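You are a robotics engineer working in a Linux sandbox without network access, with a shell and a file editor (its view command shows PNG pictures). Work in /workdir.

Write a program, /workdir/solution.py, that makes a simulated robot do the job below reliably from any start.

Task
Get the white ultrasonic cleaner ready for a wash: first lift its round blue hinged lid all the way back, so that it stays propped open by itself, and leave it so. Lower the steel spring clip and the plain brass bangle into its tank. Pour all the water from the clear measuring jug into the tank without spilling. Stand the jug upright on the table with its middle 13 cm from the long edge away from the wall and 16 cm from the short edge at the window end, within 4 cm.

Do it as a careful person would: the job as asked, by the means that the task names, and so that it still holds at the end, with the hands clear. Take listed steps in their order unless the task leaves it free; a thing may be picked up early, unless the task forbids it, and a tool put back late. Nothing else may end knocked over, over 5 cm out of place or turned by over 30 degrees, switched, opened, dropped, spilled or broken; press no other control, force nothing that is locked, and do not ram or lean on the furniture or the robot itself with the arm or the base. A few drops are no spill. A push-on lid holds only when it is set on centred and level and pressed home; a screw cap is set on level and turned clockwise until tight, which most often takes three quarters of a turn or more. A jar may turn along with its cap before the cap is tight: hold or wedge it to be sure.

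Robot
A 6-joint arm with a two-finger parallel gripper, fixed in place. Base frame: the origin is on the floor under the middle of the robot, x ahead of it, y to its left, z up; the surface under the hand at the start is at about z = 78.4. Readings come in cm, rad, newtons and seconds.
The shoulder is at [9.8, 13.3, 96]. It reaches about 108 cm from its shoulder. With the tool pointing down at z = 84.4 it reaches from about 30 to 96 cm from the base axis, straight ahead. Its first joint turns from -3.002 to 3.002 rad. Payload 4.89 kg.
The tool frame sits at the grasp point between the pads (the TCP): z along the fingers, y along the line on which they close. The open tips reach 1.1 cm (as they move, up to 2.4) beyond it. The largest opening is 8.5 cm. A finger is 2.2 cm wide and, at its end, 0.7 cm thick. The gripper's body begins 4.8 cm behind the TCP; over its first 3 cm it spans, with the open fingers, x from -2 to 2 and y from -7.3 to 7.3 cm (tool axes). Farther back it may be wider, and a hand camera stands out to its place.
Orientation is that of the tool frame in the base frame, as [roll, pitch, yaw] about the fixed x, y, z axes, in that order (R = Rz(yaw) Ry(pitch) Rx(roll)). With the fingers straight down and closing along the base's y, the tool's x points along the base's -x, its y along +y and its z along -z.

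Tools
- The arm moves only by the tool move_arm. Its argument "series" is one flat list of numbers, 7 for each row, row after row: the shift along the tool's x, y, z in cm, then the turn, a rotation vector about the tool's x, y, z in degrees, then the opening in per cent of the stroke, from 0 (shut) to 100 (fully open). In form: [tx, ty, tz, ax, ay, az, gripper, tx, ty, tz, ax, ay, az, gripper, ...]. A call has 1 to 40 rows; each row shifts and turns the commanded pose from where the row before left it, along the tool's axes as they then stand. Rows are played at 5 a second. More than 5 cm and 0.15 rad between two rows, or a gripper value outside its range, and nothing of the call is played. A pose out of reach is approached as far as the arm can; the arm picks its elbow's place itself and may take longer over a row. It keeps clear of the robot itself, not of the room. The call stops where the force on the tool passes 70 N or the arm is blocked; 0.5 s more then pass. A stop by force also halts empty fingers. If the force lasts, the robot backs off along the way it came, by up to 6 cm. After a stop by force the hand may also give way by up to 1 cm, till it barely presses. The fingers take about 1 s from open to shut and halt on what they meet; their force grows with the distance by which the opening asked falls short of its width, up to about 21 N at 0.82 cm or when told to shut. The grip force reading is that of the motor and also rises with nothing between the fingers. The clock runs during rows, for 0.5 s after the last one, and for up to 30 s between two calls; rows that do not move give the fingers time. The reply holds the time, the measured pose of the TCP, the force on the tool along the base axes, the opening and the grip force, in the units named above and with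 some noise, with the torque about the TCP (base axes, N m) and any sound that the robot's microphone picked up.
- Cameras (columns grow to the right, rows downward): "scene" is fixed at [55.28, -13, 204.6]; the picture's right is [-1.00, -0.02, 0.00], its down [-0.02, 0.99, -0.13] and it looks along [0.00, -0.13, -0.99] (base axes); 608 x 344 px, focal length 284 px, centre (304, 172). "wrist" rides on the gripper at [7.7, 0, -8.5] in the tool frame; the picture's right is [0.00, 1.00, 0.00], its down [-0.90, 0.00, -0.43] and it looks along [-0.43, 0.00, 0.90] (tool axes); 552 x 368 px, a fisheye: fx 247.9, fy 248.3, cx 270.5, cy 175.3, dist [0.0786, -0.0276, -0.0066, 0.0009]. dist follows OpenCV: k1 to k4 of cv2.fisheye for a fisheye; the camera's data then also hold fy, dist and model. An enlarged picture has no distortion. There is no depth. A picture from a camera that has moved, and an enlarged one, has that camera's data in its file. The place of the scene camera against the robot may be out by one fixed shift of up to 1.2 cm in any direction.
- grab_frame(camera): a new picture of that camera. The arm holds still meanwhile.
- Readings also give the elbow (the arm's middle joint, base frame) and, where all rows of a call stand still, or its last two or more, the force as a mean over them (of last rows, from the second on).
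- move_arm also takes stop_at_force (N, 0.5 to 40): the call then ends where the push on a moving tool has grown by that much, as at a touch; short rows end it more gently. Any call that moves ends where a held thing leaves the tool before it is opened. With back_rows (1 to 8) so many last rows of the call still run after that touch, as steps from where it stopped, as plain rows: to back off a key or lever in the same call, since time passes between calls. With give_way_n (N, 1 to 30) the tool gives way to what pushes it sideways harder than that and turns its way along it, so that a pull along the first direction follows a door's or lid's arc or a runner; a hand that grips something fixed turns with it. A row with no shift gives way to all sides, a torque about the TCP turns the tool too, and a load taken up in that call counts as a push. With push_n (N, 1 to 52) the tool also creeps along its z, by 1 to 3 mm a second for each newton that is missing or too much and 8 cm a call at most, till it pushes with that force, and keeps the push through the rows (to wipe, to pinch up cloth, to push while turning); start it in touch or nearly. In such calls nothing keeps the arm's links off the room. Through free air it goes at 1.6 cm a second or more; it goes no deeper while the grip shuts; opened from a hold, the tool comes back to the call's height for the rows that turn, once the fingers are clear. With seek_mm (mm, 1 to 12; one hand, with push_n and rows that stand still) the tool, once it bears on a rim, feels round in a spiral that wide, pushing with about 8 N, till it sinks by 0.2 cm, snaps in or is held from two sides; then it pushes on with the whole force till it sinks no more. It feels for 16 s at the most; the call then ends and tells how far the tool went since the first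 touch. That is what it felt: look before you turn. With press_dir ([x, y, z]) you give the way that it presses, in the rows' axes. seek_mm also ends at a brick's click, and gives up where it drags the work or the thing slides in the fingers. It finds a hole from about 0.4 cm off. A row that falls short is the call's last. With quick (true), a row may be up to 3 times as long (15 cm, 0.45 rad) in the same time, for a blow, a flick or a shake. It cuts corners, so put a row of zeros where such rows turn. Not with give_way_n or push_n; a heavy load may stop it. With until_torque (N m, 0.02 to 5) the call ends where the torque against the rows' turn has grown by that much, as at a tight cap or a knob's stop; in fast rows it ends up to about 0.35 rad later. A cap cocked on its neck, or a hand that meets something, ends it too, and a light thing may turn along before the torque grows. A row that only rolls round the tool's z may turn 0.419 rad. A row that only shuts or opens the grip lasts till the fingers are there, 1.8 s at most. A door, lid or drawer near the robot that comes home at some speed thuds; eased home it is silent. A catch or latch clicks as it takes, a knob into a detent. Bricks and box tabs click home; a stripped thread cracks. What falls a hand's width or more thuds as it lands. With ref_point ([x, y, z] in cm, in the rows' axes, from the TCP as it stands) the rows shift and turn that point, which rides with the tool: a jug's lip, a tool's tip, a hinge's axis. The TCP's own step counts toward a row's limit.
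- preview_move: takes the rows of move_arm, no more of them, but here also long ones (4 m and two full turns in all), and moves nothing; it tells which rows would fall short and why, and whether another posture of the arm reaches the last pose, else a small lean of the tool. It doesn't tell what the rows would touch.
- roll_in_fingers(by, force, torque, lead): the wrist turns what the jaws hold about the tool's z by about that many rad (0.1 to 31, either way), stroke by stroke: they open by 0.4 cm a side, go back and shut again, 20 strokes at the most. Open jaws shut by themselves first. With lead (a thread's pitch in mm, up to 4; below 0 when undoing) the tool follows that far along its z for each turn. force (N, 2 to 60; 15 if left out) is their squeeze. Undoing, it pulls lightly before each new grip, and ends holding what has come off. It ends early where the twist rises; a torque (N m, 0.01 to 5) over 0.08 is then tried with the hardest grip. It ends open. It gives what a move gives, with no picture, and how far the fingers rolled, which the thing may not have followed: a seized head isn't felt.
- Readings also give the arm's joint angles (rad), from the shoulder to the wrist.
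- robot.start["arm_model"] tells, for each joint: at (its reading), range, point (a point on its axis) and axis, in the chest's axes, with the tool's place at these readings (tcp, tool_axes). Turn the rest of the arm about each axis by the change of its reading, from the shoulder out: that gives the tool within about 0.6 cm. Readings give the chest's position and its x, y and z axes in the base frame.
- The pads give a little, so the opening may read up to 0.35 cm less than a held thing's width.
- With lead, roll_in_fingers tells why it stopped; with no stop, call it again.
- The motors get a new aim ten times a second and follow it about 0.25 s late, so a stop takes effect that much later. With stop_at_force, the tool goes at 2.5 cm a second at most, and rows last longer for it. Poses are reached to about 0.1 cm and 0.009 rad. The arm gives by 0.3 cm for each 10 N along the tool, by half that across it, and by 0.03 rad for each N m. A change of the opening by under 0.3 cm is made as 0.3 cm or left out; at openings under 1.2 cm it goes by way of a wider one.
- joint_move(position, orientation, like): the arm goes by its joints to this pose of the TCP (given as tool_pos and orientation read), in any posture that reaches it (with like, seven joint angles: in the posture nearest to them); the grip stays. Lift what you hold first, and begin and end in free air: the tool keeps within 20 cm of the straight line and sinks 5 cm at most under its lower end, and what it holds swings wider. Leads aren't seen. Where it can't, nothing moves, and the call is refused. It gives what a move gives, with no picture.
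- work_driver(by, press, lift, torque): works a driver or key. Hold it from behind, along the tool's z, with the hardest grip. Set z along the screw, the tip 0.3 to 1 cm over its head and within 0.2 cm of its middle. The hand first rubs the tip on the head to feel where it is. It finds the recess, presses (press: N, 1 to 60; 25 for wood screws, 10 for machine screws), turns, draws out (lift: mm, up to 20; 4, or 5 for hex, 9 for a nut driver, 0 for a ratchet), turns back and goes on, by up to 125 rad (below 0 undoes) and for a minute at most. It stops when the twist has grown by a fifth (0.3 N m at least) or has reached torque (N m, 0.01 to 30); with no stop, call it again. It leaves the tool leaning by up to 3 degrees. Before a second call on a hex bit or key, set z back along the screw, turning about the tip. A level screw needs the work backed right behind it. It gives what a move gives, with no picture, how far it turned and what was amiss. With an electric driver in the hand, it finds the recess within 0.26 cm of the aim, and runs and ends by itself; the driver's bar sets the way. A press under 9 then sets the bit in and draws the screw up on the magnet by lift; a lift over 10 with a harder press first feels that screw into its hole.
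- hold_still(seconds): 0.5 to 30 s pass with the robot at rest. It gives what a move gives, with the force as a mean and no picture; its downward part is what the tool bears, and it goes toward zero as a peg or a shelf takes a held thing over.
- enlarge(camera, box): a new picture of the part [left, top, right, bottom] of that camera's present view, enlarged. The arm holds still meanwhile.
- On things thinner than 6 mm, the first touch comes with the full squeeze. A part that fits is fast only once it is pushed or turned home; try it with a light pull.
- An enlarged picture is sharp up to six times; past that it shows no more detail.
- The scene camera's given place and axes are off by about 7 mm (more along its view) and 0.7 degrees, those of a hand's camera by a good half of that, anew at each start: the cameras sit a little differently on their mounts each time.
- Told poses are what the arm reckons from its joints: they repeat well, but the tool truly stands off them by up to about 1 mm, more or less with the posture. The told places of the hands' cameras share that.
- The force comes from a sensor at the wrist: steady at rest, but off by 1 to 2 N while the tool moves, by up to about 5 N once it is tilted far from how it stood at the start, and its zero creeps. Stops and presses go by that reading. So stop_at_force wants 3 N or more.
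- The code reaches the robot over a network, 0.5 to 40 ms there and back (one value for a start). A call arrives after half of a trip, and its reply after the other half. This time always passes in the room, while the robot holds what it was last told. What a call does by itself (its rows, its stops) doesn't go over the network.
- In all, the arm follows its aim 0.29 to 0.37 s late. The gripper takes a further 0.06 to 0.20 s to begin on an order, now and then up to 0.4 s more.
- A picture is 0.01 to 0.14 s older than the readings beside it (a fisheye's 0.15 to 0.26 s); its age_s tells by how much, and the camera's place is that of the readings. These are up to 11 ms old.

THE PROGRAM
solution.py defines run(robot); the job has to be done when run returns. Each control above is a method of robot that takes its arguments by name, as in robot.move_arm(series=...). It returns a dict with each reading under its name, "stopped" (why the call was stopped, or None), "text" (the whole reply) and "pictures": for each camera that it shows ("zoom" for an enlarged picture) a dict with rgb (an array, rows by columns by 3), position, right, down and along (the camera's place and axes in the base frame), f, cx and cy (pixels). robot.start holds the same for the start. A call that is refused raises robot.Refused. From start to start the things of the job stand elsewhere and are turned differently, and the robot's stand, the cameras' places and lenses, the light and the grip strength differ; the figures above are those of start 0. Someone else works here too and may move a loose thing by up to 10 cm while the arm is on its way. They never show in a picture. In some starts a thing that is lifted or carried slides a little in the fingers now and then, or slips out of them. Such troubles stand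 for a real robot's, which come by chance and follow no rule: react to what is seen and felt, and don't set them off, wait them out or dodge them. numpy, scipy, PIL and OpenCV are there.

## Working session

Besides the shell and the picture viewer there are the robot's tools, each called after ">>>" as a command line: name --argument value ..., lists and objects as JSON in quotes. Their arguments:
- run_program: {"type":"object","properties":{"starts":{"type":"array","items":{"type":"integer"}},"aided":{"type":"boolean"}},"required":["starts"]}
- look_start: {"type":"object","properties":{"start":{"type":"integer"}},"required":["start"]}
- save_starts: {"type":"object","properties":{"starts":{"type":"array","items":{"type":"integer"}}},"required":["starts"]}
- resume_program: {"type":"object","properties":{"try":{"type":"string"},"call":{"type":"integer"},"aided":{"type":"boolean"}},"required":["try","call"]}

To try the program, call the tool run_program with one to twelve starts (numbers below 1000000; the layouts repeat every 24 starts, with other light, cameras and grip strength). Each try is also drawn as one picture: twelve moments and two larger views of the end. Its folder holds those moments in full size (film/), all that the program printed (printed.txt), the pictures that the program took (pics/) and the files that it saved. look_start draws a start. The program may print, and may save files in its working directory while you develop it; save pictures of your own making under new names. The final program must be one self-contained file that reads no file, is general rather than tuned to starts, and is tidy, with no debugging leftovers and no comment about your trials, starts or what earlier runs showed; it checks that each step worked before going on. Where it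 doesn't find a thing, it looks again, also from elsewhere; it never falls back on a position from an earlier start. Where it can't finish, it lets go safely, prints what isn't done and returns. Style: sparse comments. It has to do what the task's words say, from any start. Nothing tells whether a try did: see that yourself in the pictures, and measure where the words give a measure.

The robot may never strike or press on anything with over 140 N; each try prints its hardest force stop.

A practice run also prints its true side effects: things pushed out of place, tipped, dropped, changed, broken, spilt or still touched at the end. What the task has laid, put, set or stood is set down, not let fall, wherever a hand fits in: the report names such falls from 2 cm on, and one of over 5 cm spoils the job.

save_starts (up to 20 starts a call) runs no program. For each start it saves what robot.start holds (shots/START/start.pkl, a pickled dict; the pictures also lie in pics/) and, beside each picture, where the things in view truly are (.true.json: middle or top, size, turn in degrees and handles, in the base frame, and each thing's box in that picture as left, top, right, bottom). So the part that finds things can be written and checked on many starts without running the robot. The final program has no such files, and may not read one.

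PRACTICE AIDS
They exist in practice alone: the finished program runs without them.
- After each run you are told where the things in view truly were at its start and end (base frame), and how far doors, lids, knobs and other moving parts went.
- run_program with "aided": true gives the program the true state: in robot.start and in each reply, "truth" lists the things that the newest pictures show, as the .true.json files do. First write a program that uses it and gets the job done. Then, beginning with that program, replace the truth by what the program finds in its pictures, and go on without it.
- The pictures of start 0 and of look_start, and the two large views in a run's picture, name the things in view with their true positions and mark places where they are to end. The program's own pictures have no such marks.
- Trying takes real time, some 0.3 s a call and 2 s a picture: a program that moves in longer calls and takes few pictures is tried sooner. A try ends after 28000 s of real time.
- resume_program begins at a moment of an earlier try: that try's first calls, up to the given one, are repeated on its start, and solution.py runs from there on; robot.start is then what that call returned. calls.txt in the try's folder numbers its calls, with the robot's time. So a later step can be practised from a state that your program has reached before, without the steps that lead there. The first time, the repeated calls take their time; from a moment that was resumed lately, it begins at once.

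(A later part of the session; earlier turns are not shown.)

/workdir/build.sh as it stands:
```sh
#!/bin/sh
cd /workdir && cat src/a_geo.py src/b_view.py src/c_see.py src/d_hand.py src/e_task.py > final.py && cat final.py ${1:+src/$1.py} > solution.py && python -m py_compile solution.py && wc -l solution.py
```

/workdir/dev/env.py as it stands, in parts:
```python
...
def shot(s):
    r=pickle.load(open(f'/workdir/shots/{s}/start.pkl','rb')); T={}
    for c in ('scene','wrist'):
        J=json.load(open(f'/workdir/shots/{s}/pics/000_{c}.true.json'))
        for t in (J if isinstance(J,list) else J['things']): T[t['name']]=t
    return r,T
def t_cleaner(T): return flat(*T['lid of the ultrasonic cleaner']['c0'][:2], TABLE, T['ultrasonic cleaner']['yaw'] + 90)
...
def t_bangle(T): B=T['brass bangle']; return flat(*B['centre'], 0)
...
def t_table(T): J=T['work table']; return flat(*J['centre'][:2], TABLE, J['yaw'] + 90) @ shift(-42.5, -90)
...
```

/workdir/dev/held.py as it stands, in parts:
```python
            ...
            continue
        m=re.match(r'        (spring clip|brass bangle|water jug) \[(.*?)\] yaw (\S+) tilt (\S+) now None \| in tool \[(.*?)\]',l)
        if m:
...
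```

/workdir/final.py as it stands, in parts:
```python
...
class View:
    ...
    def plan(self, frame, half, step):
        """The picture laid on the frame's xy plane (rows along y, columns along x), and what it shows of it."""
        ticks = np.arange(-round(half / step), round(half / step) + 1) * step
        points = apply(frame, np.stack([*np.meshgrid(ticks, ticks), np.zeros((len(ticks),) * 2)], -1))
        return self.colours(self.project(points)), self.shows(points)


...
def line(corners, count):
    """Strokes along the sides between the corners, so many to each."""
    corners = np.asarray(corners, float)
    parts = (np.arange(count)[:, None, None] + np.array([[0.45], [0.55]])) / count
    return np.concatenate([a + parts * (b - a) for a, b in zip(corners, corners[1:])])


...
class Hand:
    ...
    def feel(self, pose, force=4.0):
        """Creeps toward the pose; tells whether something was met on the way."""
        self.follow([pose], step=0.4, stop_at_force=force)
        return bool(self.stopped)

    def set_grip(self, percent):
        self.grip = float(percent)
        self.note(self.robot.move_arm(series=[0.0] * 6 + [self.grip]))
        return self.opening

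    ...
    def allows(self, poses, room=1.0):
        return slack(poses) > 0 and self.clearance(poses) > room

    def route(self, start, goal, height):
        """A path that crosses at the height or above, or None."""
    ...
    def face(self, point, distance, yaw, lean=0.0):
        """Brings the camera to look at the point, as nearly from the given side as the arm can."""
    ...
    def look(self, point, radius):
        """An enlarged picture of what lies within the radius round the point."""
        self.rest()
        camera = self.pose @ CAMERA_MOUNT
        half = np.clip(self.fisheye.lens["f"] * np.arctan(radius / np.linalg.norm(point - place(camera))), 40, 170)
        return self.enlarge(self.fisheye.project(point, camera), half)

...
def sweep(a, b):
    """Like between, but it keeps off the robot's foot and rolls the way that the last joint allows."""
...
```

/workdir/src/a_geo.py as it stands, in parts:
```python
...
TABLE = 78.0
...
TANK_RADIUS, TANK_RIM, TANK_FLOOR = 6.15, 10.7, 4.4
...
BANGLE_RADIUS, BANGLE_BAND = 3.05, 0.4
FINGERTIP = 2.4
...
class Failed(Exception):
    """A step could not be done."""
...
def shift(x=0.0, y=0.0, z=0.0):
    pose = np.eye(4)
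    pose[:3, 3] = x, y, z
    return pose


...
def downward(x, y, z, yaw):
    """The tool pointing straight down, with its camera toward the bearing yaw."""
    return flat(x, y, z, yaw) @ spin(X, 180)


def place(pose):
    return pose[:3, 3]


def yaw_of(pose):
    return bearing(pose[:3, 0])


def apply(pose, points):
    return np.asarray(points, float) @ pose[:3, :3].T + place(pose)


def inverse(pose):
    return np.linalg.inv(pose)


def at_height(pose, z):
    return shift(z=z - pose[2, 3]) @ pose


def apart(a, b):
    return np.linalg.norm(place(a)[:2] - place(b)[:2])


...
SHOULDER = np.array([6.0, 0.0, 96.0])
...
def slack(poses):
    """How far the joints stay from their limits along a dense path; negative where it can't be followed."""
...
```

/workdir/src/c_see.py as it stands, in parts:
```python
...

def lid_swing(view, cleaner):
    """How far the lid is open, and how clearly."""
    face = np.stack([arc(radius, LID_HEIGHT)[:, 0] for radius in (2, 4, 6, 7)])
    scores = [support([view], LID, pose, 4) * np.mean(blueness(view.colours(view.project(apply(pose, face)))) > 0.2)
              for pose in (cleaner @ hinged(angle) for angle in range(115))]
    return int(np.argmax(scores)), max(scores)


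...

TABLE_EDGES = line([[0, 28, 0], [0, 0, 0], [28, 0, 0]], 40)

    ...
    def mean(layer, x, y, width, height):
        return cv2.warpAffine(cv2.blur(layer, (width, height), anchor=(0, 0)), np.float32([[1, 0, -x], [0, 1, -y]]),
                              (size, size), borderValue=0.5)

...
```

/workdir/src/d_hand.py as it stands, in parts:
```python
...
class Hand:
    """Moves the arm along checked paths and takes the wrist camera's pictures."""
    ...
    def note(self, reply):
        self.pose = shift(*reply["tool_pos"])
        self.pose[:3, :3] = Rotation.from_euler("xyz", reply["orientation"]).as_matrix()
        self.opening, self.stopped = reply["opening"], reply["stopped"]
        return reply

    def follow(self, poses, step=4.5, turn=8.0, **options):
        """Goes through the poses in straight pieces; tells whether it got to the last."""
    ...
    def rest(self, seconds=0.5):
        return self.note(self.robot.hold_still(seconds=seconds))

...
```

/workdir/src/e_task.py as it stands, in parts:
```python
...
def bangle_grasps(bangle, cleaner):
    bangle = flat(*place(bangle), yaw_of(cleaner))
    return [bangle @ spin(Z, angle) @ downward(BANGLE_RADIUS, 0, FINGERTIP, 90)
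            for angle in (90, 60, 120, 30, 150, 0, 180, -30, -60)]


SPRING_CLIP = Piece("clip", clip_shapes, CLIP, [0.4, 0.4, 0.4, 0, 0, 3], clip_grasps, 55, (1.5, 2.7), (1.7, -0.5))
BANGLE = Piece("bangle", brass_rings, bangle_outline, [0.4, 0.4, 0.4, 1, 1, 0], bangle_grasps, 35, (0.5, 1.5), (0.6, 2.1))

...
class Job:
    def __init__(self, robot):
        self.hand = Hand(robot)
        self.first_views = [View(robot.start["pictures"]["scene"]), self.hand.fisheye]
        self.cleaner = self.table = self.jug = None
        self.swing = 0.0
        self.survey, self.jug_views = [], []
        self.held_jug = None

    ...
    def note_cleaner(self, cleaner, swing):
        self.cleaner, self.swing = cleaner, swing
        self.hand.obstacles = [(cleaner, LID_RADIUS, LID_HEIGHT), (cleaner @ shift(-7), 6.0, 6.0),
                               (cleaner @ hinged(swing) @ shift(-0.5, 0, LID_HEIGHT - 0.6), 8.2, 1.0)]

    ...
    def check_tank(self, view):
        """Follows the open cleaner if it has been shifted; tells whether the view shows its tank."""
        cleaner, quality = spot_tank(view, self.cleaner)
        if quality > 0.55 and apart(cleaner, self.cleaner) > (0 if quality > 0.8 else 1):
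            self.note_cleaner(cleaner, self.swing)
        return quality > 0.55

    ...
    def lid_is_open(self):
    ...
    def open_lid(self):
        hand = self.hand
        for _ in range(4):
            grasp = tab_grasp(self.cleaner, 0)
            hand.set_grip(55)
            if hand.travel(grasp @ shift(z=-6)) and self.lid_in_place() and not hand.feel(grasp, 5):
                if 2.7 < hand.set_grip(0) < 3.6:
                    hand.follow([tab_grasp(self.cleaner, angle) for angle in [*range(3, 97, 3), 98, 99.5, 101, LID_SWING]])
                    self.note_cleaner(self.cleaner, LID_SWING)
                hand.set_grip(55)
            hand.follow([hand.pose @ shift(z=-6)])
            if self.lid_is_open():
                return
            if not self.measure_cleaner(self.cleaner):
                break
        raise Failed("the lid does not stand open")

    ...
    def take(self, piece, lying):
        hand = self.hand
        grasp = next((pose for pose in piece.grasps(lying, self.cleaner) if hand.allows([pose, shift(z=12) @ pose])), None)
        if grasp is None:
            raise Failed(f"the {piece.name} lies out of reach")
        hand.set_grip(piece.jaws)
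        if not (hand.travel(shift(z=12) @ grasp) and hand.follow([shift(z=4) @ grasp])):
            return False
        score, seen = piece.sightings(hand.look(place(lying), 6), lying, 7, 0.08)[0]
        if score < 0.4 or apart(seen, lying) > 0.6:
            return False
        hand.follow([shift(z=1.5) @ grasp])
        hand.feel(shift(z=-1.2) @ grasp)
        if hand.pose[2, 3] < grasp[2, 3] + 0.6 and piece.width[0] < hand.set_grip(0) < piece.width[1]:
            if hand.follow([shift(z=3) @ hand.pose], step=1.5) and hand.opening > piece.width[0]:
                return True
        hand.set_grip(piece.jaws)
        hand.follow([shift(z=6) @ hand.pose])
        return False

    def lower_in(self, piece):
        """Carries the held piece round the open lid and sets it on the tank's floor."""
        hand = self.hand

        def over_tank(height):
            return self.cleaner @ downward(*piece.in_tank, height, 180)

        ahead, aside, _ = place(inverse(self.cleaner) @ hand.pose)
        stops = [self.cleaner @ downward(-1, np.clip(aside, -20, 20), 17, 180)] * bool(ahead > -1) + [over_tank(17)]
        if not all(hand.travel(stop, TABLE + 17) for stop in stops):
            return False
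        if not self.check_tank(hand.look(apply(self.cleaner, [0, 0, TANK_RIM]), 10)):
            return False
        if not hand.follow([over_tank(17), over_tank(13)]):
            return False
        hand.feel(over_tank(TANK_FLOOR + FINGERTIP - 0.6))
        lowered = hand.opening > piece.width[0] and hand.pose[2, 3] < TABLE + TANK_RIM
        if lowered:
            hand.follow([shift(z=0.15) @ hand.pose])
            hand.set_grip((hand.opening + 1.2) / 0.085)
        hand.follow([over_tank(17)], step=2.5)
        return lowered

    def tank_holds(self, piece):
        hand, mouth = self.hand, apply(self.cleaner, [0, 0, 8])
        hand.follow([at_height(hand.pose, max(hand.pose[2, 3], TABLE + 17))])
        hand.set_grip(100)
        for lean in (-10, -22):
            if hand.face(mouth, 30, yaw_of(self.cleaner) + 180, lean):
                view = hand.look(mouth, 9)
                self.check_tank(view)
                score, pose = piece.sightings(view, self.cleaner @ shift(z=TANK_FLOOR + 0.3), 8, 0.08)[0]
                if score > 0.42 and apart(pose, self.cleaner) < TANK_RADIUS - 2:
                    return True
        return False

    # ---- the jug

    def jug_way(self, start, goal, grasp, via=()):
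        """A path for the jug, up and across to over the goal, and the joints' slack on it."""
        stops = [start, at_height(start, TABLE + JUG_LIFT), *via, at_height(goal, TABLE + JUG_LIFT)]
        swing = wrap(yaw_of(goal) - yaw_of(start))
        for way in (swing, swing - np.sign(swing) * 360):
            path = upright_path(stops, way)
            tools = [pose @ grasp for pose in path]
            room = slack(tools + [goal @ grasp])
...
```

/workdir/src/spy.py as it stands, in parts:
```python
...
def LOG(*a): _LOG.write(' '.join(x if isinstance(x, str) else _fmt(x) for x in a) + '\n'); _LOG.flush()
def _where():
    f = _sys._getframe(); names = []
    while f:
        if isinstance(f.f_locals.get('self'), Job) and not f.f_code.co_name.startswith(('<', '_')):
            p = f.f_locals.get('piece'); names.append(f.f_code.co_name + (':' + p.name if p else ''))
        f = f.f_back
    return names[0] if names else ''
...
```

```bash
cd /workdir && for r in runs/01[0138]_*; do grep -h -B1 "brass bangle.*in tool \[.* -[23]\.[0-9] *2\." $r/log.txt | grep -o "op [01]\.[0-9]*" | head -1 | tr '\n' ' '; done; echo; cat src/a_geo.py src/b_view.py src/c_see.py src/d_hand.py > /tmp/base.py; cat /tmp/base.py - > solution.py <<'EOF'

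def mkhand(robot):
    h=Hand.__new__(Hand); h.robot=robot; h.grip=0.0; h.correction=np.eye(4); h.obstacles=[]; h.note(robot.start); return h
def show(h,r,tag=''):
    for t in r.get('truth') or []:
        if t['name']=='brass bangle': print(tag,r['t'],np.round(apply(inverse(h.pose),t['centre']),2),t['yaw'],t['tilt'],r['opening'],r['grip_force'],r['stopped'] and r['stopped'][:50])
def run(robot):
    h=mkhand(robot); a=h.pose
    for k in range(14):
        h.follow([shift(x=12*(k%2==0))@a],step=4.5); r=h.rest(0.5); show(h,r,k)
        if h.opening<0.3: break
EOF
```

```text
op 1.03 op 1.03 op 1.08 op 1.11 op 1.05 op 1.15 op 1.08 op 1.16 op 1.15 op 1.09 op 0.96 op 1.05 op 1.17 op 0.95 op 1.00 op 1.16 op 0.97 op 1.12 op 1.10 op 0.99 op 1.12 op 1.08 
```

>>> resume_program --try "runs/018_start8" --call 117 --aided true

```text
start 8: the program ran to its end; ended at 225 s after 10 calls; force stops 0; side effects: none; picture: runs/019_start8/film.png
truly, at the start (base frame, cm): lid of the ultrasonic cleaner middle [62.9, -29.0, 89.0], turned to -0.0 degrees (shut 0.0, open 102.0); ultrasonic cleaner middle [61.6, -29.0, 83.3], turned -90.0 degrees; brass bangle middle [25.8, -17.4, 78.4], turned 6.0 degrees; water jug middle [72.1, -48.1, 85.2], turned -151.0 degrees; work table middle [62.5, 20.0, 39.0], turned -90.0 degrees
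truly, at the end (base frame, cm): lid of the ultrasonic cleaner middle [72.8, -29.1, 97.2], turned to 102.0 degrees (shut 0.0, open 102.0); ultrasonic cleaner middle [61.7, -29.0, 83.3], turned -91.0 degrees; brass bangle middle [37.9, -17.8, 78.4], turned 13.0 degrees; water jug middle [72.1, -48.1, 85.2], turned -151.0 degrees; work table middle [62.5, 20.0, 39.0], turned -90.0 degrees; bead scale tare button middle [50.4, -14.0, 80.3], slid to -0.0 (shut 0.0, open 0.2); bead scale middle [59.0, -8.5, 79.3], turned -90.0 degrees; jar of wooden beads middle [51.5, -44.0, 82.9], turned -90.0 degrees; lid middle [51.5, -44.0, 87.4], turned -90.0 degrees; jar of turquoise glass beads middle [51.5, -53.5, 82.9], turned -90.0 degrees; lid middle [51.5, -53.5, 87.4], turned -90.0 degrees; banded hank of black cord middle [67.1, 9.6, 80.9], turned -90.0 degrees; spool of purple and white waxed thread middle [61.1, 14.4, 80.5], turned -90.0 degrees; banded hank of black cord middle [67.1, 11.6, 80.9], turned -90.0 degrees; half strung turquoise bangle middle [77.6, -7.0, 78.8], turned -90.0 degrees; bead spoon middle [81.0, -16.0, 79.1], turned 0.0 degrees
truly, parts that move: lid of the ultrasonic cleaner turns from 0 (shut) to 102 (open) degrees: -0 at the start, -0 to 102 on the way, 102 at the end; start key of the UV lamp slides from 0 (shut) to 2 (open) mm: -0 at the start, -0 to -0 on the way, -0 at the end; tray of the UV lamp slides from 0 (shut) to 92 (open) mm: 0 at the start, 0 to 0 on the way, 0 at the end; jaw of the spring clip turns from 0 (shut) to 32 (open) degrees: -0 at the start, -0 to -0 on the way, -0 at the end; bead scale tare button slides from 0 (shut) to 2 (open) mm: -0 at the start, -0 to -0 on the way, -0 at the end
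0 215.8 [ 0.05 -2.95  2.05] 9.0 0 1.08 31.8 None
1 218.0 [ 0.12 -2.97  2.06] 9.0 0 1.08 31.9 None
2 220.3 [ 0.13 -2.88  2.45] 10.0 1 1.04 31.7 None
3 222.6 [ 0.16 -2.99  2.45] 10.0 1 1.04 31.1 None
4 225.1 [-0.14 -3.2   4.9 ] 13.0 0 0.0 25.6 None
```

```bash
cd /workdir && python - <<'EOF'
def rep(a,b):
    global s
    assert s.count(a)==1,(s.count(a),a)
    s=s.replace(a,b)
s=open('src/c_see.py').read()
rep('TABLE_EDGES = line([[0, 28, 0], [0, 0, 0], [28, 0, 0]], 40)','TABLE_EDGES = line([[0, 36, 0], [0, 0, 0], [28, 0, 0]], 40)')
rep('''def lid_swing(view, cleaner):''','''def tank_contents(view, cleaner, step=0.1):
    """What the view shows in the tank's mouth, as colours against their mean."""
    image, _ = view.plan(cleaner @ shift(z=TANK_RIM), TANK_RADIUS, step)
    ticks = np.linspace(-1, 1, len(image))
    colours = cv2.GaussianBlur(np.log(image + 10), (0, 0), 0.2 / step)[np.hypot(*np.meshgrid(ticks, ticks)) < 0.9]
    return colours - np.median(colours, 0)


def lid_swing(view, cleaner):''')
open('src/c_see.py','w').write(s)

s=open('src/e_task.py').read()
rep('for angle in (90, 60, 120, 30, 150, 0, 180, -30, -60)]','for angle in (180, 150, 120, 90, 60, 30, 0, -150, -30)]')
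rep('''        if hand.pose[2, 3] < grasp[2, 3] + 0.6 and piece.width[0] < hand.set_grip(0) < piece.width[1]:
''','''        if hand.pose[2, 3] < grasp[2, 3] + 0.6 and piece.width[0] < hand.set_grip(0) < piece.width[1]:
            if piece is BANGLE:
                self.deepen_grip()
''')
rep('''    def lower_in(self, piece):''','''    def deepen_grip(self):
        """Slides the pinched bangle part way over the table's edge, where the fingers can reach down past it."""
        hand, pinch = self.hand, shift(z=0.15) @ self.hand.pose
        depth, along, height = place(inverse(self.table) @ pinch)
        if depth > place(inverse(self.table) @ self.cleaner)[0] - 14 or height > FINGERTIP + 0.5:
            return
        for along in np.arange(min(along, 36), 10, -4):
            edge = self.table @ downward(1.0 - BANGLE_RADIUS, along, height, -90)
            if slack([edge]) > 0.15 and hand.allows(sweep(pinch, edge)):
                break
        else:
            return
        if hand.follow([pinch, *sweep(pinch, edge)], step=2) and hand.follow([shift(z=-0.15) @ edge]):
            hand.set_grip((hand.opening + 0.55) / 0.085)
            hand.feel(shift(z=-1.85) @ edge, 3)
            hand.set_grip(0)

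    def lower_in(self, piece):''')
a=s.index('    def tank_holds'); b=s.index('    # ---- the jug\n')
s=s[:a]+'''    def look_into_tank(self):
        hand, mouth = self.hand, apply(self.cleaner, [0, 0, 8])
        hand.follow([at_height(hand.pose, max(hand.pose[2, 3], TABLE + 17))])
        hand.set_grip(100)
        for _ in range(2):
            before = self.cleaner
            if hand.face(mouth, 30, yaw_of(self.cleaner) + 180, -10):
                view = hand.look(mouth, 9)
                if self.check_tank(view) and apart(before, self.cleaner) < 1:
                    return view
            mouth = apply(self.cleaner, [0, 0, 8])
        raise Failed("the tank can't be seen")

    def tank_holds(self, piece):
        """Tells whether the piece is in the tank, be it lying flat or not."""
        view, before = self.look_into_tank(), self.contents
        self.contents = tank_contents(view, self.cleaner)
        changed = np.mean(np.linalg.norm(self.contents - before, axis=1) > 0.3)
        score, pose = piece.sightings(view, self.cleaner @ shift(z=TANK_FLOOR + 0.3), 8, 0.08)[0]
        NOTE(changed)
        return changed > 0.05 or (score > 0.5 and apart(pose, self.cleaner) < TANK_RADIUS - 2)

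'''+s[b:]
rep('''            if self.lid_is_open():
                return
            if not self.measure_cleaner''','''            if self.lid_is_open():
                self.contents = tank_contents(self.look_into_tank(), self.cleaner)
                return
            if not self.measure_cleaner''')
rep('self.cleaner = self.table = self.jug = None','self.cleaner = self.contents = self.table = self.jug = None')
open('src/e_task.py','w').write(s)
s=open('src/spy.py').read()
rep("def _where():","def NOTE(*a): LOG('    note @' + _where(), *a)\ndef _where():")
open('src/spy.py','w').write(s)
EOF
./build.sh spy
```

```text
1331 solution.py
```

>>> run_program --starts '[8,9]' --aided true

```text
start 8: the program ran to its end; ended at 372 s after 216 calls; force stops 0; side effects: none; picture: runs/020_start8/film.png
truly, at the start (base frame, cm): lid of the ultrasonic cleaner middle [62.9, -29.0, 89.0], turned to -0.0 degrees (shut 0.0, open 102.0); ultrasonic cleaner middle [61.6, -29.0, 83.3], turned -90.0 degrees; brass bangle middle [25.8, -17.4, 78.4], turned 6.0 degrees; water jug middle [72.1, -48.1, 85.2], turned -151.0 degrees; work table middle [62.5, 20.0, 39.0], turned -90.0 degrees
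truly, at the end (base frame, cm): lid of the ultrasonic cleaner middle [72.8, -29.1, 97.2], turned to 101.6 degrees (shut 0.0, open 102.0); ultrasonic cleaner middle [61.7, -29.0, 83.3], turned -91.0 degrees; water jug middle [33.1, -53.2, 85.2], turned 92.0 degrees; work table middle [62.5, 20.0, 39.0], turned -90.0 degrees; lid middle [51.5, -44.0, 87.4], turned -90.0 degrees; start key of the ultrasonic cleaner middle [53.4, -28.9, 83.1], slid to -0.0 (shut 0.0, open 0.2); jar of wooden beads middle [51.5, -44.0, 82.9], turned -90.0 degrees; lid middle [51.5, -53.5, 87.4], turned -90.0 degrees; bead scale tare button middle [50.4, -14.0, 80.3], slid to -0.0 (shut 0.0, open 0.2); jar of turquoise glass beads middle [51.5, -53.5, 82.9], turned -90.0 degrees; bead scale middle [59.0, -8.5, 79.3], turned -90.0 degrees
truly, parts that move: lid of the ultrasonic cleaner turns from 0 (shut) to 102 (open) degrees: -0 at the start, -0 to 102 on the way, 101.6 at the end; start key of the ultrasonic cleaner slides from 0 (shut) to 2 (open) mm: -0 at the start, -0 to -0 on the way, -0 at the end; bead scale tare button slides from 0 (shut) to 2 (open) mm: -0 at the start, -0 to -0 on the way, -0 at the end; tray of the UV lamp slides from 0 (shut) to 92 (open) mm: 0 at the start, 0 to 0 on the way, 0 at the end; start key of the UV lamp slides from 0 (shut) to 2 (open) mm: -0 at the start, -0 to -0 on the way, -0 at the end; jaw of the spring clip turns from 0 (shut) to 32 (open) degrees: -0 at the start, -0 to -0 on the way, -0 at the end; desk lamp switch slides from 0 (shut) to 2 (open) mm: -0 at the start, -0 to -0 on the way, -0 at the end
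The bangle slipped from the fingers into the tank.
Done: the lid stands open, the clip, the bangle and the water are in the tank, and the jug is at its place.

start 9: the program ran to its end; ended at 436 s after 251 calls; force stops 0; side effects: none; picture: runs/020_start9/film.png
truly, at the start (base frame, cm): lid of the ultrasonic cleaner middle [68.5, 27.5, 89.0], turned to -0.0 degrees (shut 0.0, open 102.0); ultrasonic cleaner middle [67.6, 26.6, 83.3], turned -45.0 degrees; brass bangle middle [52.5, 0.4, 78.4], turned -29.0 degrees; water jug middle [94.8, 15.5, 85.2], turned 75.0 degrees; work table middle [33.6, 61.9, 39.0], turned -45.0 degrees
truly, at the end (base frame, cm): lid of the ultrasonic cleaner middle [75.5, 34.5, 97.2], turned to 102.0 degrees (shut 0.0, open 102.0); ultrasonic cleaner middle [67.6, 26.6, 83.3], turned -45.0 degrees; water jug middle [64.4, -10.6, 85.2], turned 133.0 degrees; work table middle [33.6, 61.9, 39.0], turned -45.0 degrees; lid middle [71.1, 8.8, 87.4], turned -45.0 degrees; start key of the ultrasonic cleaner middle [61.7, 20.8, 83.1], slid to -0.0 (shut 0.0, open 0.2); jar of wooden beads middle [71.1, 8.8, 82.9], turned -45.0 degrees; lid middle [77.8, 2.1, 87.4], turned -45.0 degrees; bead scale tare button middle [49.1, 29.3, 80.3], slid to -0.0 (shut 0.0, open 0.2); jar of turquoise glass beads middle [77.8, 2.1, 82.9], turned -45.0 degrees; bead scale middle [51.3, 39.2, 79.3], turned -45.0 degrees
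truly, parts that move: lid of the ultrasonic cleaner turns from 0 (shut) to 102 (open) degrees: -0 at the start, -0 to 102 on the way, 102 at the end; start key of the ultrasonic cleaner slides from 0 (shut) to 2 (open) mm: -0 at the start, -0 to -0 on the way, -0 at the end; bead scale tare button slides from 0 (shut) to 2 (open) mm: -0 at the start, -0 to -0 on the way, -0 at the end; start key of the UV lamp slides from 0 (shut) to 2 (open) mm: -0 at the start, -0 to -0 on the way, -0 at the end; tray of the UV lamp slides from 0 (shut) to 92 (open) mm: 0 at the start, 0 to 0 on the way, 0 at the end; jaw of the spring clip turns from 0 (shut) to 32 (open) degrees: -0 at the start, -0 to -0 on the way, -0 at the end; desk lamp switch slides from 0 (shut) to 2 (open) mm: -0 at the start, -0 to -0 on the way, -0 at the end
Done: the lid stands open, the clip, the bangle and the water are in the tank, and the jug is at its place.
```

```bash
cd /workdir && for r in 020_start8 020_start9; do echo == $r; sed -n '/move_arm:take:bangle/,/=tank_holds @put_in:bangle/p' runs/$r/log.txt | grep -v "hold_still\|enlarge" | sed 's/  */ /g;s/now None//;s/; the commanded.*//' | cut -c1-150; grep note runs/$r/log.txt; done
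```

```text
== 020_start8
 [114 move_arm:take:bangle t203.6 [23.96, -17.0, 101.19] op 2.96]
 [115 move_arm:take:bangle t207.9 [29.06, -17.68, 92.43] op 2.96]
 [116 move_arm:take:bangle t209.0 [29.01, -17.63, 84.44] op 2.96]
 brass_rings @take:bangle ((1.00 <25.85 -17.31 78.01 y0.0 t4>) (0.18 <31.04 -20.03 77.66 y0.0 t4>))
 [119 move_arm:take:bangle t210.9 [29.14, -17.6, 81.89] op 2.96]
 [120 move_arm:take:bangle t212.7 [29.07, -17.7, 80.34] op 2.96] stopped: stopped in row 6: the force on the tool changed by as much as was asked
 [121 move_arm:take:bangle t214.2 [29.06, -17.7, 80.42] op 1.08]
 brass bangle [26.1, -17.6, 78.4] yaw 9.0 tilt 0  | in tool [ 0.1 -3. 2. ]
 [122 move_arm:take:bangle t215.2 [29.05, -17.64, 83.33] op 1.08]
 brass bangle [26.1, -17.6, 81.3] yaw 9.0 tilt 0  | in tool [ 0. -3. 2.]
 =take @put_in:bangle True
 [123 move_arm:lower_in:bangle t220.1 [63.65, -26.99, 94.98] op 1.04]
 brass bangle [63.5, -29.9, 92.7] yaw 100.0 tilt 0  | in tool [ 0.2 -2.9 2.3]
 spot_tank @check_tank (<63.12 -29.07 78.00 y0.1 t0> 0.83)
 [126 move_arm:lower_in:bangle t222.3 [63.75, -27.01, 90.99] op 1.04]
 brass bangle [63.6, -30.0, 88.7] yaw 100.0 tilt 1  | in tool [ 0.1 -3. 2.3]
 [127 move_arm:lower_in:bangle t225.5 [63.78, -27.0, 86.35] op 0.00] stopped: stopped in row 14: the held thing left the tool
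 spring clip [61.9, -29.4, 82.8] yaw -70.0 tilt 1  | in tool [ 1.9 -2.4 3.6]
 brass bangle [63.5, -29.8, 83.6] yaw 101.0 tilt 13  | in tool [ 0.3 -2.8 2.8]
 [128 move_arm:lower_in:bangle t227.0 [63.7, -26.99, 95.02] op 0.00]
 brass bangle [63.4, -29.8, 83.6] yaw 100.0 tilt 12  | in tool [ 0.3 -2.8 11.4]
 =lower_in @put_in:bangle False
 [129 move_arm:look_into_tank t227.9 [63.72, -27.0, 95.01] op 0.00]
 [130 move_arm:look_into_tank t229.9 [63.73, -27.0, 95.0] op 8.52]
 [131 move_arm:look_into_tank t232.0 [61.15, -29.11, 105.23] op 8.52]
 spot_tank @check_tank (<63.03 -29.10 78.00 y0.1 t0> 0.90)
 brass_rings @tank_holds:bangle ((0.98 <63.59 -29.90 82.70 y0.1 t0>) (0.14 <62.39 -35.66 82.70 y0.1 t0>))
 note @tank_holds:bangle 0.15
 =tank_holds @put_in:bangle True
    note @tank_holds:clip 0.05
    note @tank_holds:bangle 0.15
== 020_start9
 [114 move_arm:take:bangle t204.6 [48.12, -2.37, 100.73] op 2.96]
 [115 move_arm:take:bangle t209.1 [50.5, -1.71, 92.35] op 2.96]
 [116 move_arm:take:bangle t210.2 [50.55, -1.72, 84.42] op 2.96]
 brass_rings @take:bangle ((0.99 <52.27 0.52 78.02 y-0.0 t3>) (0.20 <53.95 6.11 77.77 y-0.0 t3>))
 [119 move_arm:take:bangle t212.1 [50.51, -1.7, 81.89] op 2.96]
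 [120 move_arm:take:bangle t213.9 [50.5, -1.71, 80.37] op 2.96] stopped: stopped in row 6: the force on the tool changed by as much as was asked
 [121 move_arm:take:bangle t215.4 [50.48, -1.7, 80.42] op 1.12]
 brass bangle [52.5, 0.4, 78.4] yaw -31.0 tilt 0  | in tool [-0.1 -2.9 2. ]
 [122 move_arm:take:bangle t216.6 [50.49, -1.73, 83.35] op 1.12]
 brass bangle [52.5, 0.4, 81.3] yaw -31.0 tilt 0  | in tool [-0.1 -2.9 2. ]
 =take @put_in:bangle True
 [123 move_arm:lower_in:bangle t222.3 [67.41, 29.62, 94.89] op 1.12]
 brass bangle [69.5, 27.6, 92.8] yaw -123.0 tilt 0  | in tool [-0. -2.9 2.1]
 spot_tank @check_tank (<68.53 27.68 78.00 y44.9 t0> 0.82)
 [126 move_arm:lower_in:bangle t224.5 [67.53, 29.65, 91.03] op 1.04]
 brass bangle [69.6, 27.6, 89.0] yaw -128.0 tilt 1  | in tool [-0. -2.9 2. ]
 [127 move_arm:lower_in:bangle t228.0 [67.53, 29.65, 86.2] op 1.04] stopped: stopped in row 15: the force on the tool changed by as much as was asked
 spring clip [68.9, 27.5, 82.8] yaw -31.0 tilt 1  | in tool [ 0.6 -2.5 3.4]
 brass bangle [69.7, 27.6, 84.2] yaw -128.0 tilt 1  | in tool [-0.1 -3. 2. ]
 [128 move_arm:lower_in:bangle t228.9 [67.56, 29.67, 86.4] op 1.04]
 lid of the ult [75.5, 34.5, 97.2] yaw None tilt None now 102.0 | in tool [ -9.1 -2.2 -10.8]
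 spring clip [68.8, 27.5, 82.8] yaw -31.0 tilt 1  | in tool [ 0.7 -2.4 3.6]
 brass bangle [69.7, 27.6, 84.3] yaw -128.0 tilt 1  | in tool [-0.1 -3. 2.1]
 [129 move_arm:lower_in:bangle t230.2 [67.53, 29.61, 86.45] op 2.24]
 spring clip [69.0, 27.3, 82.8] yaw -33.0 tilt 1  | in tool [ 0.6 -2.7 3.6]
 brass bangle [69.8, 27.6, 83.6] yaw -125.0 tilt 14  | in tool [-0.2 -3. 2.8]
 [130 move_arm:lower_in:bangle t231.8 [67.42, 29.6, 94.92] op 2.29]
 =lower_in @put_in:bangle True
 [131 move_arm:look_into_tank t232.7 [67.39, 29.64, 95.02] op 2.29]
 [132 move_arm:look_into_tank t234.6 [67.39, 29.65, 95.02] op 8.53]
 [133 move_arm:look_into_tank t236.7 [67.19, 26.39, 105.18] op 8.53]
 spot_tank @check_tank (<68.51 27.63 78.00 y44.9 t0> 0.90)
 brass_rings @tank_holds:bangle ((0.97 <69.87 27.74 82.70 y44.9 t0>) (0.13 <74.62 30.79 82.70 y44.9 t0>))
 note @tank_holds:bangle 0.12
 =tank_holds @put_in:bangle True
    note @tank_holds:clip 0.05
    note @tank_holds:bangle 0.12
```

```bash
cd /workdir && python - <<'EOF'
def rep(a,b):
    global s
    assert s.count(a)==1,(s.count(a),a)
    s=s.replace(a,b)
s=open('src/e_task.py').read()
rep('''downward(BANGLE_RADIUS, 0, FINGERTIP, 90)
            for angle in (180, 150, 120, 90, 60, 30, 0, -150, -30)]''','''downward(BANGLE_RADIUS, 0, FINGERTIP, -90)
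            for angle in (180, -150, -120, -90, -60, -30, 0, 150, 30)]''')
rep('(1.7, -0.5))','(1.7, 0.5))'); rep('(0.6, 2.1))','(0.6, -2.1))')
rep('along, height, -90)','along, height, 90)')
open('src/e_task.py','w').write(s)
EOF
cat > dev/c3.py <<'EOF'
exec(open('/workdir/dev/env.py').read()); exec(open('/workdir/src/e_task.py').read())
for s in range(24):
    r,T=shot(s)
    if 'brass bangle' not in T: print(s,'no bangle'); continue
    C,B,F=t_cleaner(T),at_height(t_bangle(T),78),t_table(T)
    h=Hand.__new__(Hand); j=Job.__new__(Job); j.hand=h; j.note_cleaner(C,102)
    G=bangle_grasps(B,C); k=next((k for k,g in enumerate(G) if h.allows([g,shift(z=12)@g])),None)
    if k is None: print(s,'NO GRASP'); continue
    p=G[k]; d,a0,hh=place(inverse(F)@p); res=None
    for a in np.arange(min(a0,36),10,-4):
        e=F@downward(1-BANGLE_RADIUS,a,hh,90)
        if slack([e])>0.15 and h.allows(sweep(p,e)): res=a; break
    old=slack([F@downward(1-BANGLE_RADIUS,30,hh,-90)])
    W=np.array([place(inverse(F)@w) for w in sweep(p,e)])
    print(s,'J1',apply(inverse(F),SHOULDER)[:2],'ring',place(inverse(F)@B)[:2],k,'edge',res and round(res),'slack %.2f (unmirrored %.2f)'%(slack(sweep(p,e)),old),'umax %.1f'%(W[:,0].max()-d),'route',h.route(shift(z=1)@e,C@downward(0.6,-2.1,17,180),95) is not None)
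EOF
python dev/c3.py
```

```text
Traceback (most recent call last):
  File "/workdir/dev/c3.py", line 5, in <module>
    C,B,F=t_cleaner(T),at_height(t_bangle(T),78),t_table(T)
          ~~~~~~~~~^^^
  File "<string>", line 12, in t_cleaner
KeyError: 'c0'
```

```bash
cd /workdir && sed -i "s/T\[t\['name'\]\]=t$/T[t['name']]=dict(t,c0=t['centre'])/" dev/env.py && python dev/c3.py
```

```text
0 J1 [-14.  65.] ring [19.5 43.1] 0 edge 32 slack 0.18 (unmirrored -0.15) umax -2.6 route True
1 J1 [-20.72  70.77] ring [ 7.29 39.51] 0 edge 36 slack 0.30 (unmirrored -0.07) umax -2.1 route True
2 J1 [-14.  70.] ring [21.2 33.6] 0 edge 34 slack 0.26 (unmirrored -0.16) umax -3.4 route True
3 J1 [-25.74  60.8 ] ring [15.56 50.05] 0 edge 36 slack 0.16 (unmirrored 0.11) umax -2.4 route True
4 J1 [-14.  65.] ring [ 8.  34.5] 0 edge 30 slack 0.20 (unmirrored -0.15) umax -2.3 route True
5 J1 [-20.79  65.75] ring [ 4.03 51.11] 2 edge 36 slack 0.03 (unmirrored -0.05) umax -0.5 route True
6 J1 [-20.79  65.75] ring [12.45 31.52] 0 edge 32 slack 0.28 (unmirrored -0.05) umax -2.9 route True
7 J1 [-20.79  60.8 ] ring [19.66 33.79] 0 edge 30 slack 0.21 (unmirrored -0.03) umax -3.1 route True
8 J1 [-14.  70.] ring [ 5.8 52.6] 3 edge 36 slack 0.02 (unmirrored -0.16) umax -0.5 route True
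9 J1 [-20.79  65.75] ring [12.38 33.15] 0 edge 33 slack 0.25 (unmirrored -0.05) umax -2.8 route True
10 J1 [-14.  65.] ring [ 5.9 29.6] 0 edge 30 slack 0.24 (unmirrored -0.15) umax -2.4 route True
11 J1 [-20.79  65.75] ring [24.12 38.66] 0 edge 36 slack 0.18 (unmirrored -0.05) umax -3.3 route True
12 J1 [-25.74  65.75] ring [ 2.76 51.39] 0 edge 36 slack 0.06 (unmirrored 0.08) umax -0.4 route True
13 J1 [-25.81  60.73] ring [ 8.28 35.27] 0 edge 35 slack 0.17 (unmirrored 0.11) umax -2.4 route True
14 J1 [-20.72  60.73] ring [18.6  45.88] 0 edge 32 slack 0.16 (unmirrored -0.03) umax -2.5 route True
15 J1 [-25.74  70.7 ] ring [ 8.13 44.6 ] 0 edge 36 slack 0.32 (unmirrored 0.05) umax -1.8 route True
16 J1 [-20.79  60.8 ] ring [ 4.53 52.74] 4 edge 32 slack 0.02 (unmirrored -0.03) umax -0.4 route True
17 J1 [-20.72  60.73] ring [ 7.36 38.59] 0 edge 32 slack 0.14 (unmirrored -0.03) umax -2.1 route True
18 J1 [-14.  70.] ring [ 5.6 35.1] 0 edge 35 slack 0.23 (unmirrored -0.16) umax -2.3 route True
19 J1 [-20.79  65.75] ring [20.72 56.62] 0 edge 36 slack 0.18 (unmirrored -0.05) umax -2.2 route True
20 J1 [-20.79  65.75] ring [21.22 52.59] 0 edge 36 slack 0.18 (unmirrored -0.05) umax -2.5 route True
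21 J1 [-14.  75.] ring [20.2 58.9] 0 edge 36 slack 0.18 (unmirrored -0.16) umax -1.7 route True
22 J1 [-25.74  65.75] ring [20.86 48.28] 0 edge 36 slack 0.26 (unmirrored 0.08) umax -2.8 route True
23 J1 [-20.79  65.75] ring [14.29 30.96] 0 edge 31 slack 0.30 (unmirrored -0.05) umax -3.3 route True
```

```bash
cd /workdir && sed -i 's/or height > FINGERTIP + 0.5:/or abs(height - FINGERTIP) > 0.5:/' src/e_task.py && ./build.sh spy
```

```text
1331 solution.py
```

>>> run_program --starts '[8,15,17,22]' --aided true

```text
start 8: the program ran to its end; ended at 373 s after 223 calls; force stops 0; side effects: none; picture: runs/021_start8/film.png
truly, at the start (base frame, cm): lid of the ultrasonic cleaner middle [62.9, -29.0, 89.0], turned to -0.0 degrees (shut 0.0, open 102.0); ultrasonic cleaner middle [61.6, -29.0, 83.3], turned -90.0 degrees; brass bangle middle [25.8, -17.4, 78.4], turned 6.0 degrees; water jug middle [72.1, -48.1, 85.2], turned -151.0 degrees; work table middle [62.5, 20.0, 39.0], turned -90.0 degrees
truly, at the end (base frame, cm): lid of the ultrasonic cleaner middle [72.8, -28.9, 97.2], turned to 102.0 degrees (shut 0.0, open 102.0); ultrasonic cleaner middle [61.7, -28.8, 83.3], turned -91.0 degrees; water jug middle [33.1, -53.2, 85.2], turned 88.0 degrees; work table middle [62.5, 20.0, 39.0], turned -90.0 degrees; lid middle [51.5, -44.0, 87.4], turned -90.0 degrees; start key of the ultrasonic cleaner middle [53.4, -28.7, 83.1], slid to -0.0 (shut 0.0, open 0.2); jar of wooden beads middle [51.5, -44.0, 82.9], turned -90.0 degrees; lid middle [51.5, -53.5, 87.4], turned -90.0 degrees; bead scale tare button middle [50.4, -14.0, 80.3], slid to -0.0 (shut 0.0, open 0.2); jar of turquoise glass beads middle [51.5, -53.5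, 82.9], turned -90.0 degrees; bead scale middle [59.0, -8.5, 79.3], turned -90.0 degrees
truly, parts that move: lid of the ultrasonic cleaner turns from 0 (shut) to 102 (open) degrees: -0 at the start, -0 to 102 on the way, 102 at the end; start key of the ultrasonic cleaner slides from 0 (shut) to 2 (open) mm: -0 at the start, -0 to -0 on the way, -0 at the end; bead scale tare button slides from 0 (shut) to 2 (open) mm: -0 at the start, -0 to -0 on the way, -0 at the end; tray of the UV lamp slides from 0 (shut) to 92 (open) mm: 0 at the start, 0 to 0 on the way, 0 at the end; start key of the UV lamp slides from 0 (shut) to 2 (open) mm: -0 at the start, -0 to -0 on the way, -0 at the end; jaw of the spring clip turns from 0 (shut) to 32 (open) degrees: -0 at the start, -0 to -0 on the way, -0 at the end; desk lamp switch slides from 0 (shut) to 2 (open) mm: -0 at the start, -0 to -0 on the way, -0 at the end
Done: the lid stands open, the clip, the bangle and the water are in the tank, and the jug is at its place.

start 15: the program ran to its end; ended at 430 s after 256 calls; force stops 0; side effects: none; picture: runs/021_start15/film.png
truly, at the start (base frame, cm): lid of the ultrasonic cleaner middle [75.6, 27.5, 89.0], turned to -0.0 degrees (shut 0.0, open 102.0); ultrasonic cleaner middle [74.7, 26.6, 83.3], turned -45.0 degrees; brass bangle middle [48.4, 5.5, 78.4], turned -35.0 degrees; water jug middle [99.3, 8.7, 85.2], turned -140.0 degrees; work table middle [40.6, 61.9, 39.0], turned -45.0 degrees
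truly, at the end (base frame, cm): lid of the ultrasonic cleaner middle [82.5, 34.5, 97.2], turned to 102.0 degrees (shut 0.0, open 102.0); ultrasonic cleaner middle [74.7, 26.6, 83.3], turned -45.0 degrees; water jug middle [71.5, -10.6, 85.2], turned 135.0 degrees; work table middle [40.6, 61.9, 39.0], turned -45.0 degrees; lid middle [78.1, 8.9, 87.4], turned -45.0 degrees; start key of the ultrasonic cleaner middle [68.8, 20.7, 83.1], slid to -0.0 (shut 0.0, open 0.2); jar of wooden beads middle [78.1, 8.9, 82.9], turned -45.0 degrees; lid middle [84.9, 2.2, 87.4], turned -45.0 degrees; bead scale tare button middle [56.1, 29.3, 80.3], slid to -0.0 (shut 0.0, open 0.2); jar of turquoise glass beads middle [84.9, 2.2, 82.9], turned -45.0 degrees; bead scale middle [58.3, 39.3, 79.3], turned -45.0 degrees
truly, parts that move: lid of the ultrasonic cleaner turns from 0 (shut) to 102 (open) degrees: -0 at the start, -0 to 102 on the way, 102 at the end; start key of the ultrasonic cleaner slides from 0 (shut) to 2 (open) mm: -0 at the start, -0 to -0 on the way, -0 at the end; bead scale tare button slides from 0 (shut) to 2 (open) mm: -0 at the start, -0 to -0 on the way, -0 at the end; tray of the UV lamp slides from 0 (shut) to 92 (open) mm: 0 at the start, 0 to 0 on the way, 0 at the end; start key of the UV lamp slides from 0 (shut) to 2 (open) mm: -0 at the start, -0 to -0 on the way, -0 at the end; jaw of the spring clip turns from 0 (shut) to 32 (open) degrees: -0 at the start, -0 to -0 on the way, -0 at the end; desk lamp switch slides from 0 (shut) to 2 (open) mm: -0 at the start, -0 to -0 on the way, -0 at the end
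Done: the lid stands open, the clip, the bangle and the water are in the tank, and the jug is at its place.

start 17: the program ran to its end; ended at 376 s after 223 calls; force stops 0; side effects: none; picture: runs/021_start17/film.png
truly, at the start (base frame, cm): lid of the ultrasonic cleaner middle [65.0, 31.1, 89.0], turned to -0.0 degrees (shut 0.0, open 102.0); ultrasonic cleaner middle [64.1, 30.1, 83.3], turned -45.0 degrees; brass bangle middle [41.5, 4.2, 78.4], turned -86.0 degrees; water jug middle [93.3, 14.1, 85.2], turned -165.0 degrees; work table middle [30.0, 65.4, 39.0], turned -45.0 degrees
truly, at the end (base frame, cm): lid of the ultrasonic cleaner middle [71.9, 38.1, 97.2], turned to 102.0 degrees (shut 0.0, open 102.0); ultrasonic cleaner middle [64.1, 30.1, 83.3], turned -44.0 degrees; water jug middle [61.1, -7.1, 85.2], turned 136.0 degrees; work table middle [30.0, 65.4, 39.0], turned -45.0 degrees; lid middle [67.5, 12.4, 87.4], turned -45.0 degrees; start key of the ultrasonic cleaner middle [58.3, 24.2, 83.1], slid to -0.0 (shut 0.0, open 0.2); jar of wooden beads middle [67.5, 12.4, 82.9], turned -45.0 degrees; lid middle [74.2, 5.7, 87.4], turned -45.0 degrees; bead scale tare button middle [45.5, 32.8, 80.3], slid to -0.0 (shut 0.0, open 0.2); jar of turquoise glass beads middle [74.2, 5.7, 82.9], turned -45.0 degrees; bead scale middle [47.7, 42.8, 79.3], turned -45.0 degrees
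truly, parts that move: lid of the ultrasonic cleaner turns from 0 (shut) to 102 (open) degrees: -0 at the start, -0 to 102 on the way, 102 at the end; start key of the ultrasonic cleaner slides from 0 (shut) to 2 (open) mm: -0 at the start, -0 to -0 on the way, -0 at the end; bead scale tare button slides from 0 (shut) to 2 (open) mm: -0 at the start, -0 to -0 on the way, -0 at the end; tray of the UV lamp slides from 0 (shut) to 92 (open) mm: 0 at the start, 0 to 0 on the way, 0 at the end; start key of the UV lamp slides from 0 (shut) to 2 (open) mm: -0 at the start, -0 to -0 on the way, -0 at the end; jaw of the spring clip turns from 0 (shut) to 32 (open) degrees: -0 at the start, -0 to -0 on the way, -0 at the end; desk lamp switch slides from 0 (shut) to 2 (open) mm: -0 at the start, -0 to -0 on the way, -0 at the end
Done: the lid stands open, the clip, the bangle and the water are in the tank, and the jug is at its place.

start 22: the program ran to its end; ended at 375 s after 223 calls; force stops 0; side effects: none; picture: runs/021_start22/film.png
truly, at the start (base frame, cm): lid of the ultrasonic cleaner middle [72.0, 31.0, 89.0], turned to -0.0 degrees (shut 0.0, open 102.0); spring clip middle [45.3, 75.5, 78.8], turned -45.0 degrees; ultrasonic cleaner middle [71.1, 30.1, 83.3], turned -45.0 degrees; brass bangle middle [51.3, 20.6, 78.4], turned -21.0 degrees; water jug middle [94.1, 17.0, 85.2], turned 137.0 degrees; work table middle [37.1, 65.4, 39.0], turned -45.0 degrees
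truly, at the end (base frame, cm): lid of the ultrasonic cleaner middle [79.0, 38.0, 97.2], turned to 101.6 degrees (shut 0.0, open 102.0); ultrasonic cleaner middle [71.1, 30.1, 83.3], turned -45.0 degrees; water jug middle [68.2, -7.2, 85.2], turned 134.0 degrees; work table middle [37.1, 65.4, 39.0], turned -45.0 degrees; lid middle [74.6, 12.4, 87.4], turned -45.0 degrees; start key of the ultrasonic cleaner middle [65.3, 24.3, 83.1], slid to -0.0 (shut 0.0, open 0.2); jar of wooden beads middle [74.6, 12.4, 82.9], turned -45.0 degrees; lid middle [81.3, 5.7, 87.4], turned -45.0 degrees; bead scale tare button middle [52.6, 32.8, 80.3], slid to -0.0 (shut 0.0, open 0.2); jar of turquoise glass beads middle [81.3, 5.7, 82.9], turned -45.0 degrees; bead scale middle [54.8, 42.8, 79.3], turned -45.0 degrees
truly, parts that move: lid of the ultrasonic cleaner turns from 0 (shut) to 102 (open) degrees: -0 at the start, -0 to 102 on the way, 101.6 at the end; start key of the ultrasonic cleaner slides from 0 (shut) to 2 (open) mm: -0 at the start, -0 to -0 on the way, -0 at the end; bead scale tare button slides from 0 (shut) to 2 (open) mm: -0 at the start, -0 to -0 on the way, -0 at the end; start key of the UV lamp slides from 0 (shut) to 2 (open) mm: -0 at the start, -0 to -0 on the way, -0 at the end; tray of the UV lamp slides from 0 (shut) to 92 (open) mm: 0 at the start, 0 to 0 on the way, 0 at the end; jaw of the spring clip turns from 0 (shut) to 32 (open) degrees: -0 at the start, -0 to -0 on the way, -0 at the end; desk lamp switch slides from 0 (shut) to 2 (open) mm: -0 at the start, -0 to -0 on the way, -0 at the end
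Done: the lid stands open, the clip, the bangle and the water are in the tank, and the jug is at its place.
```

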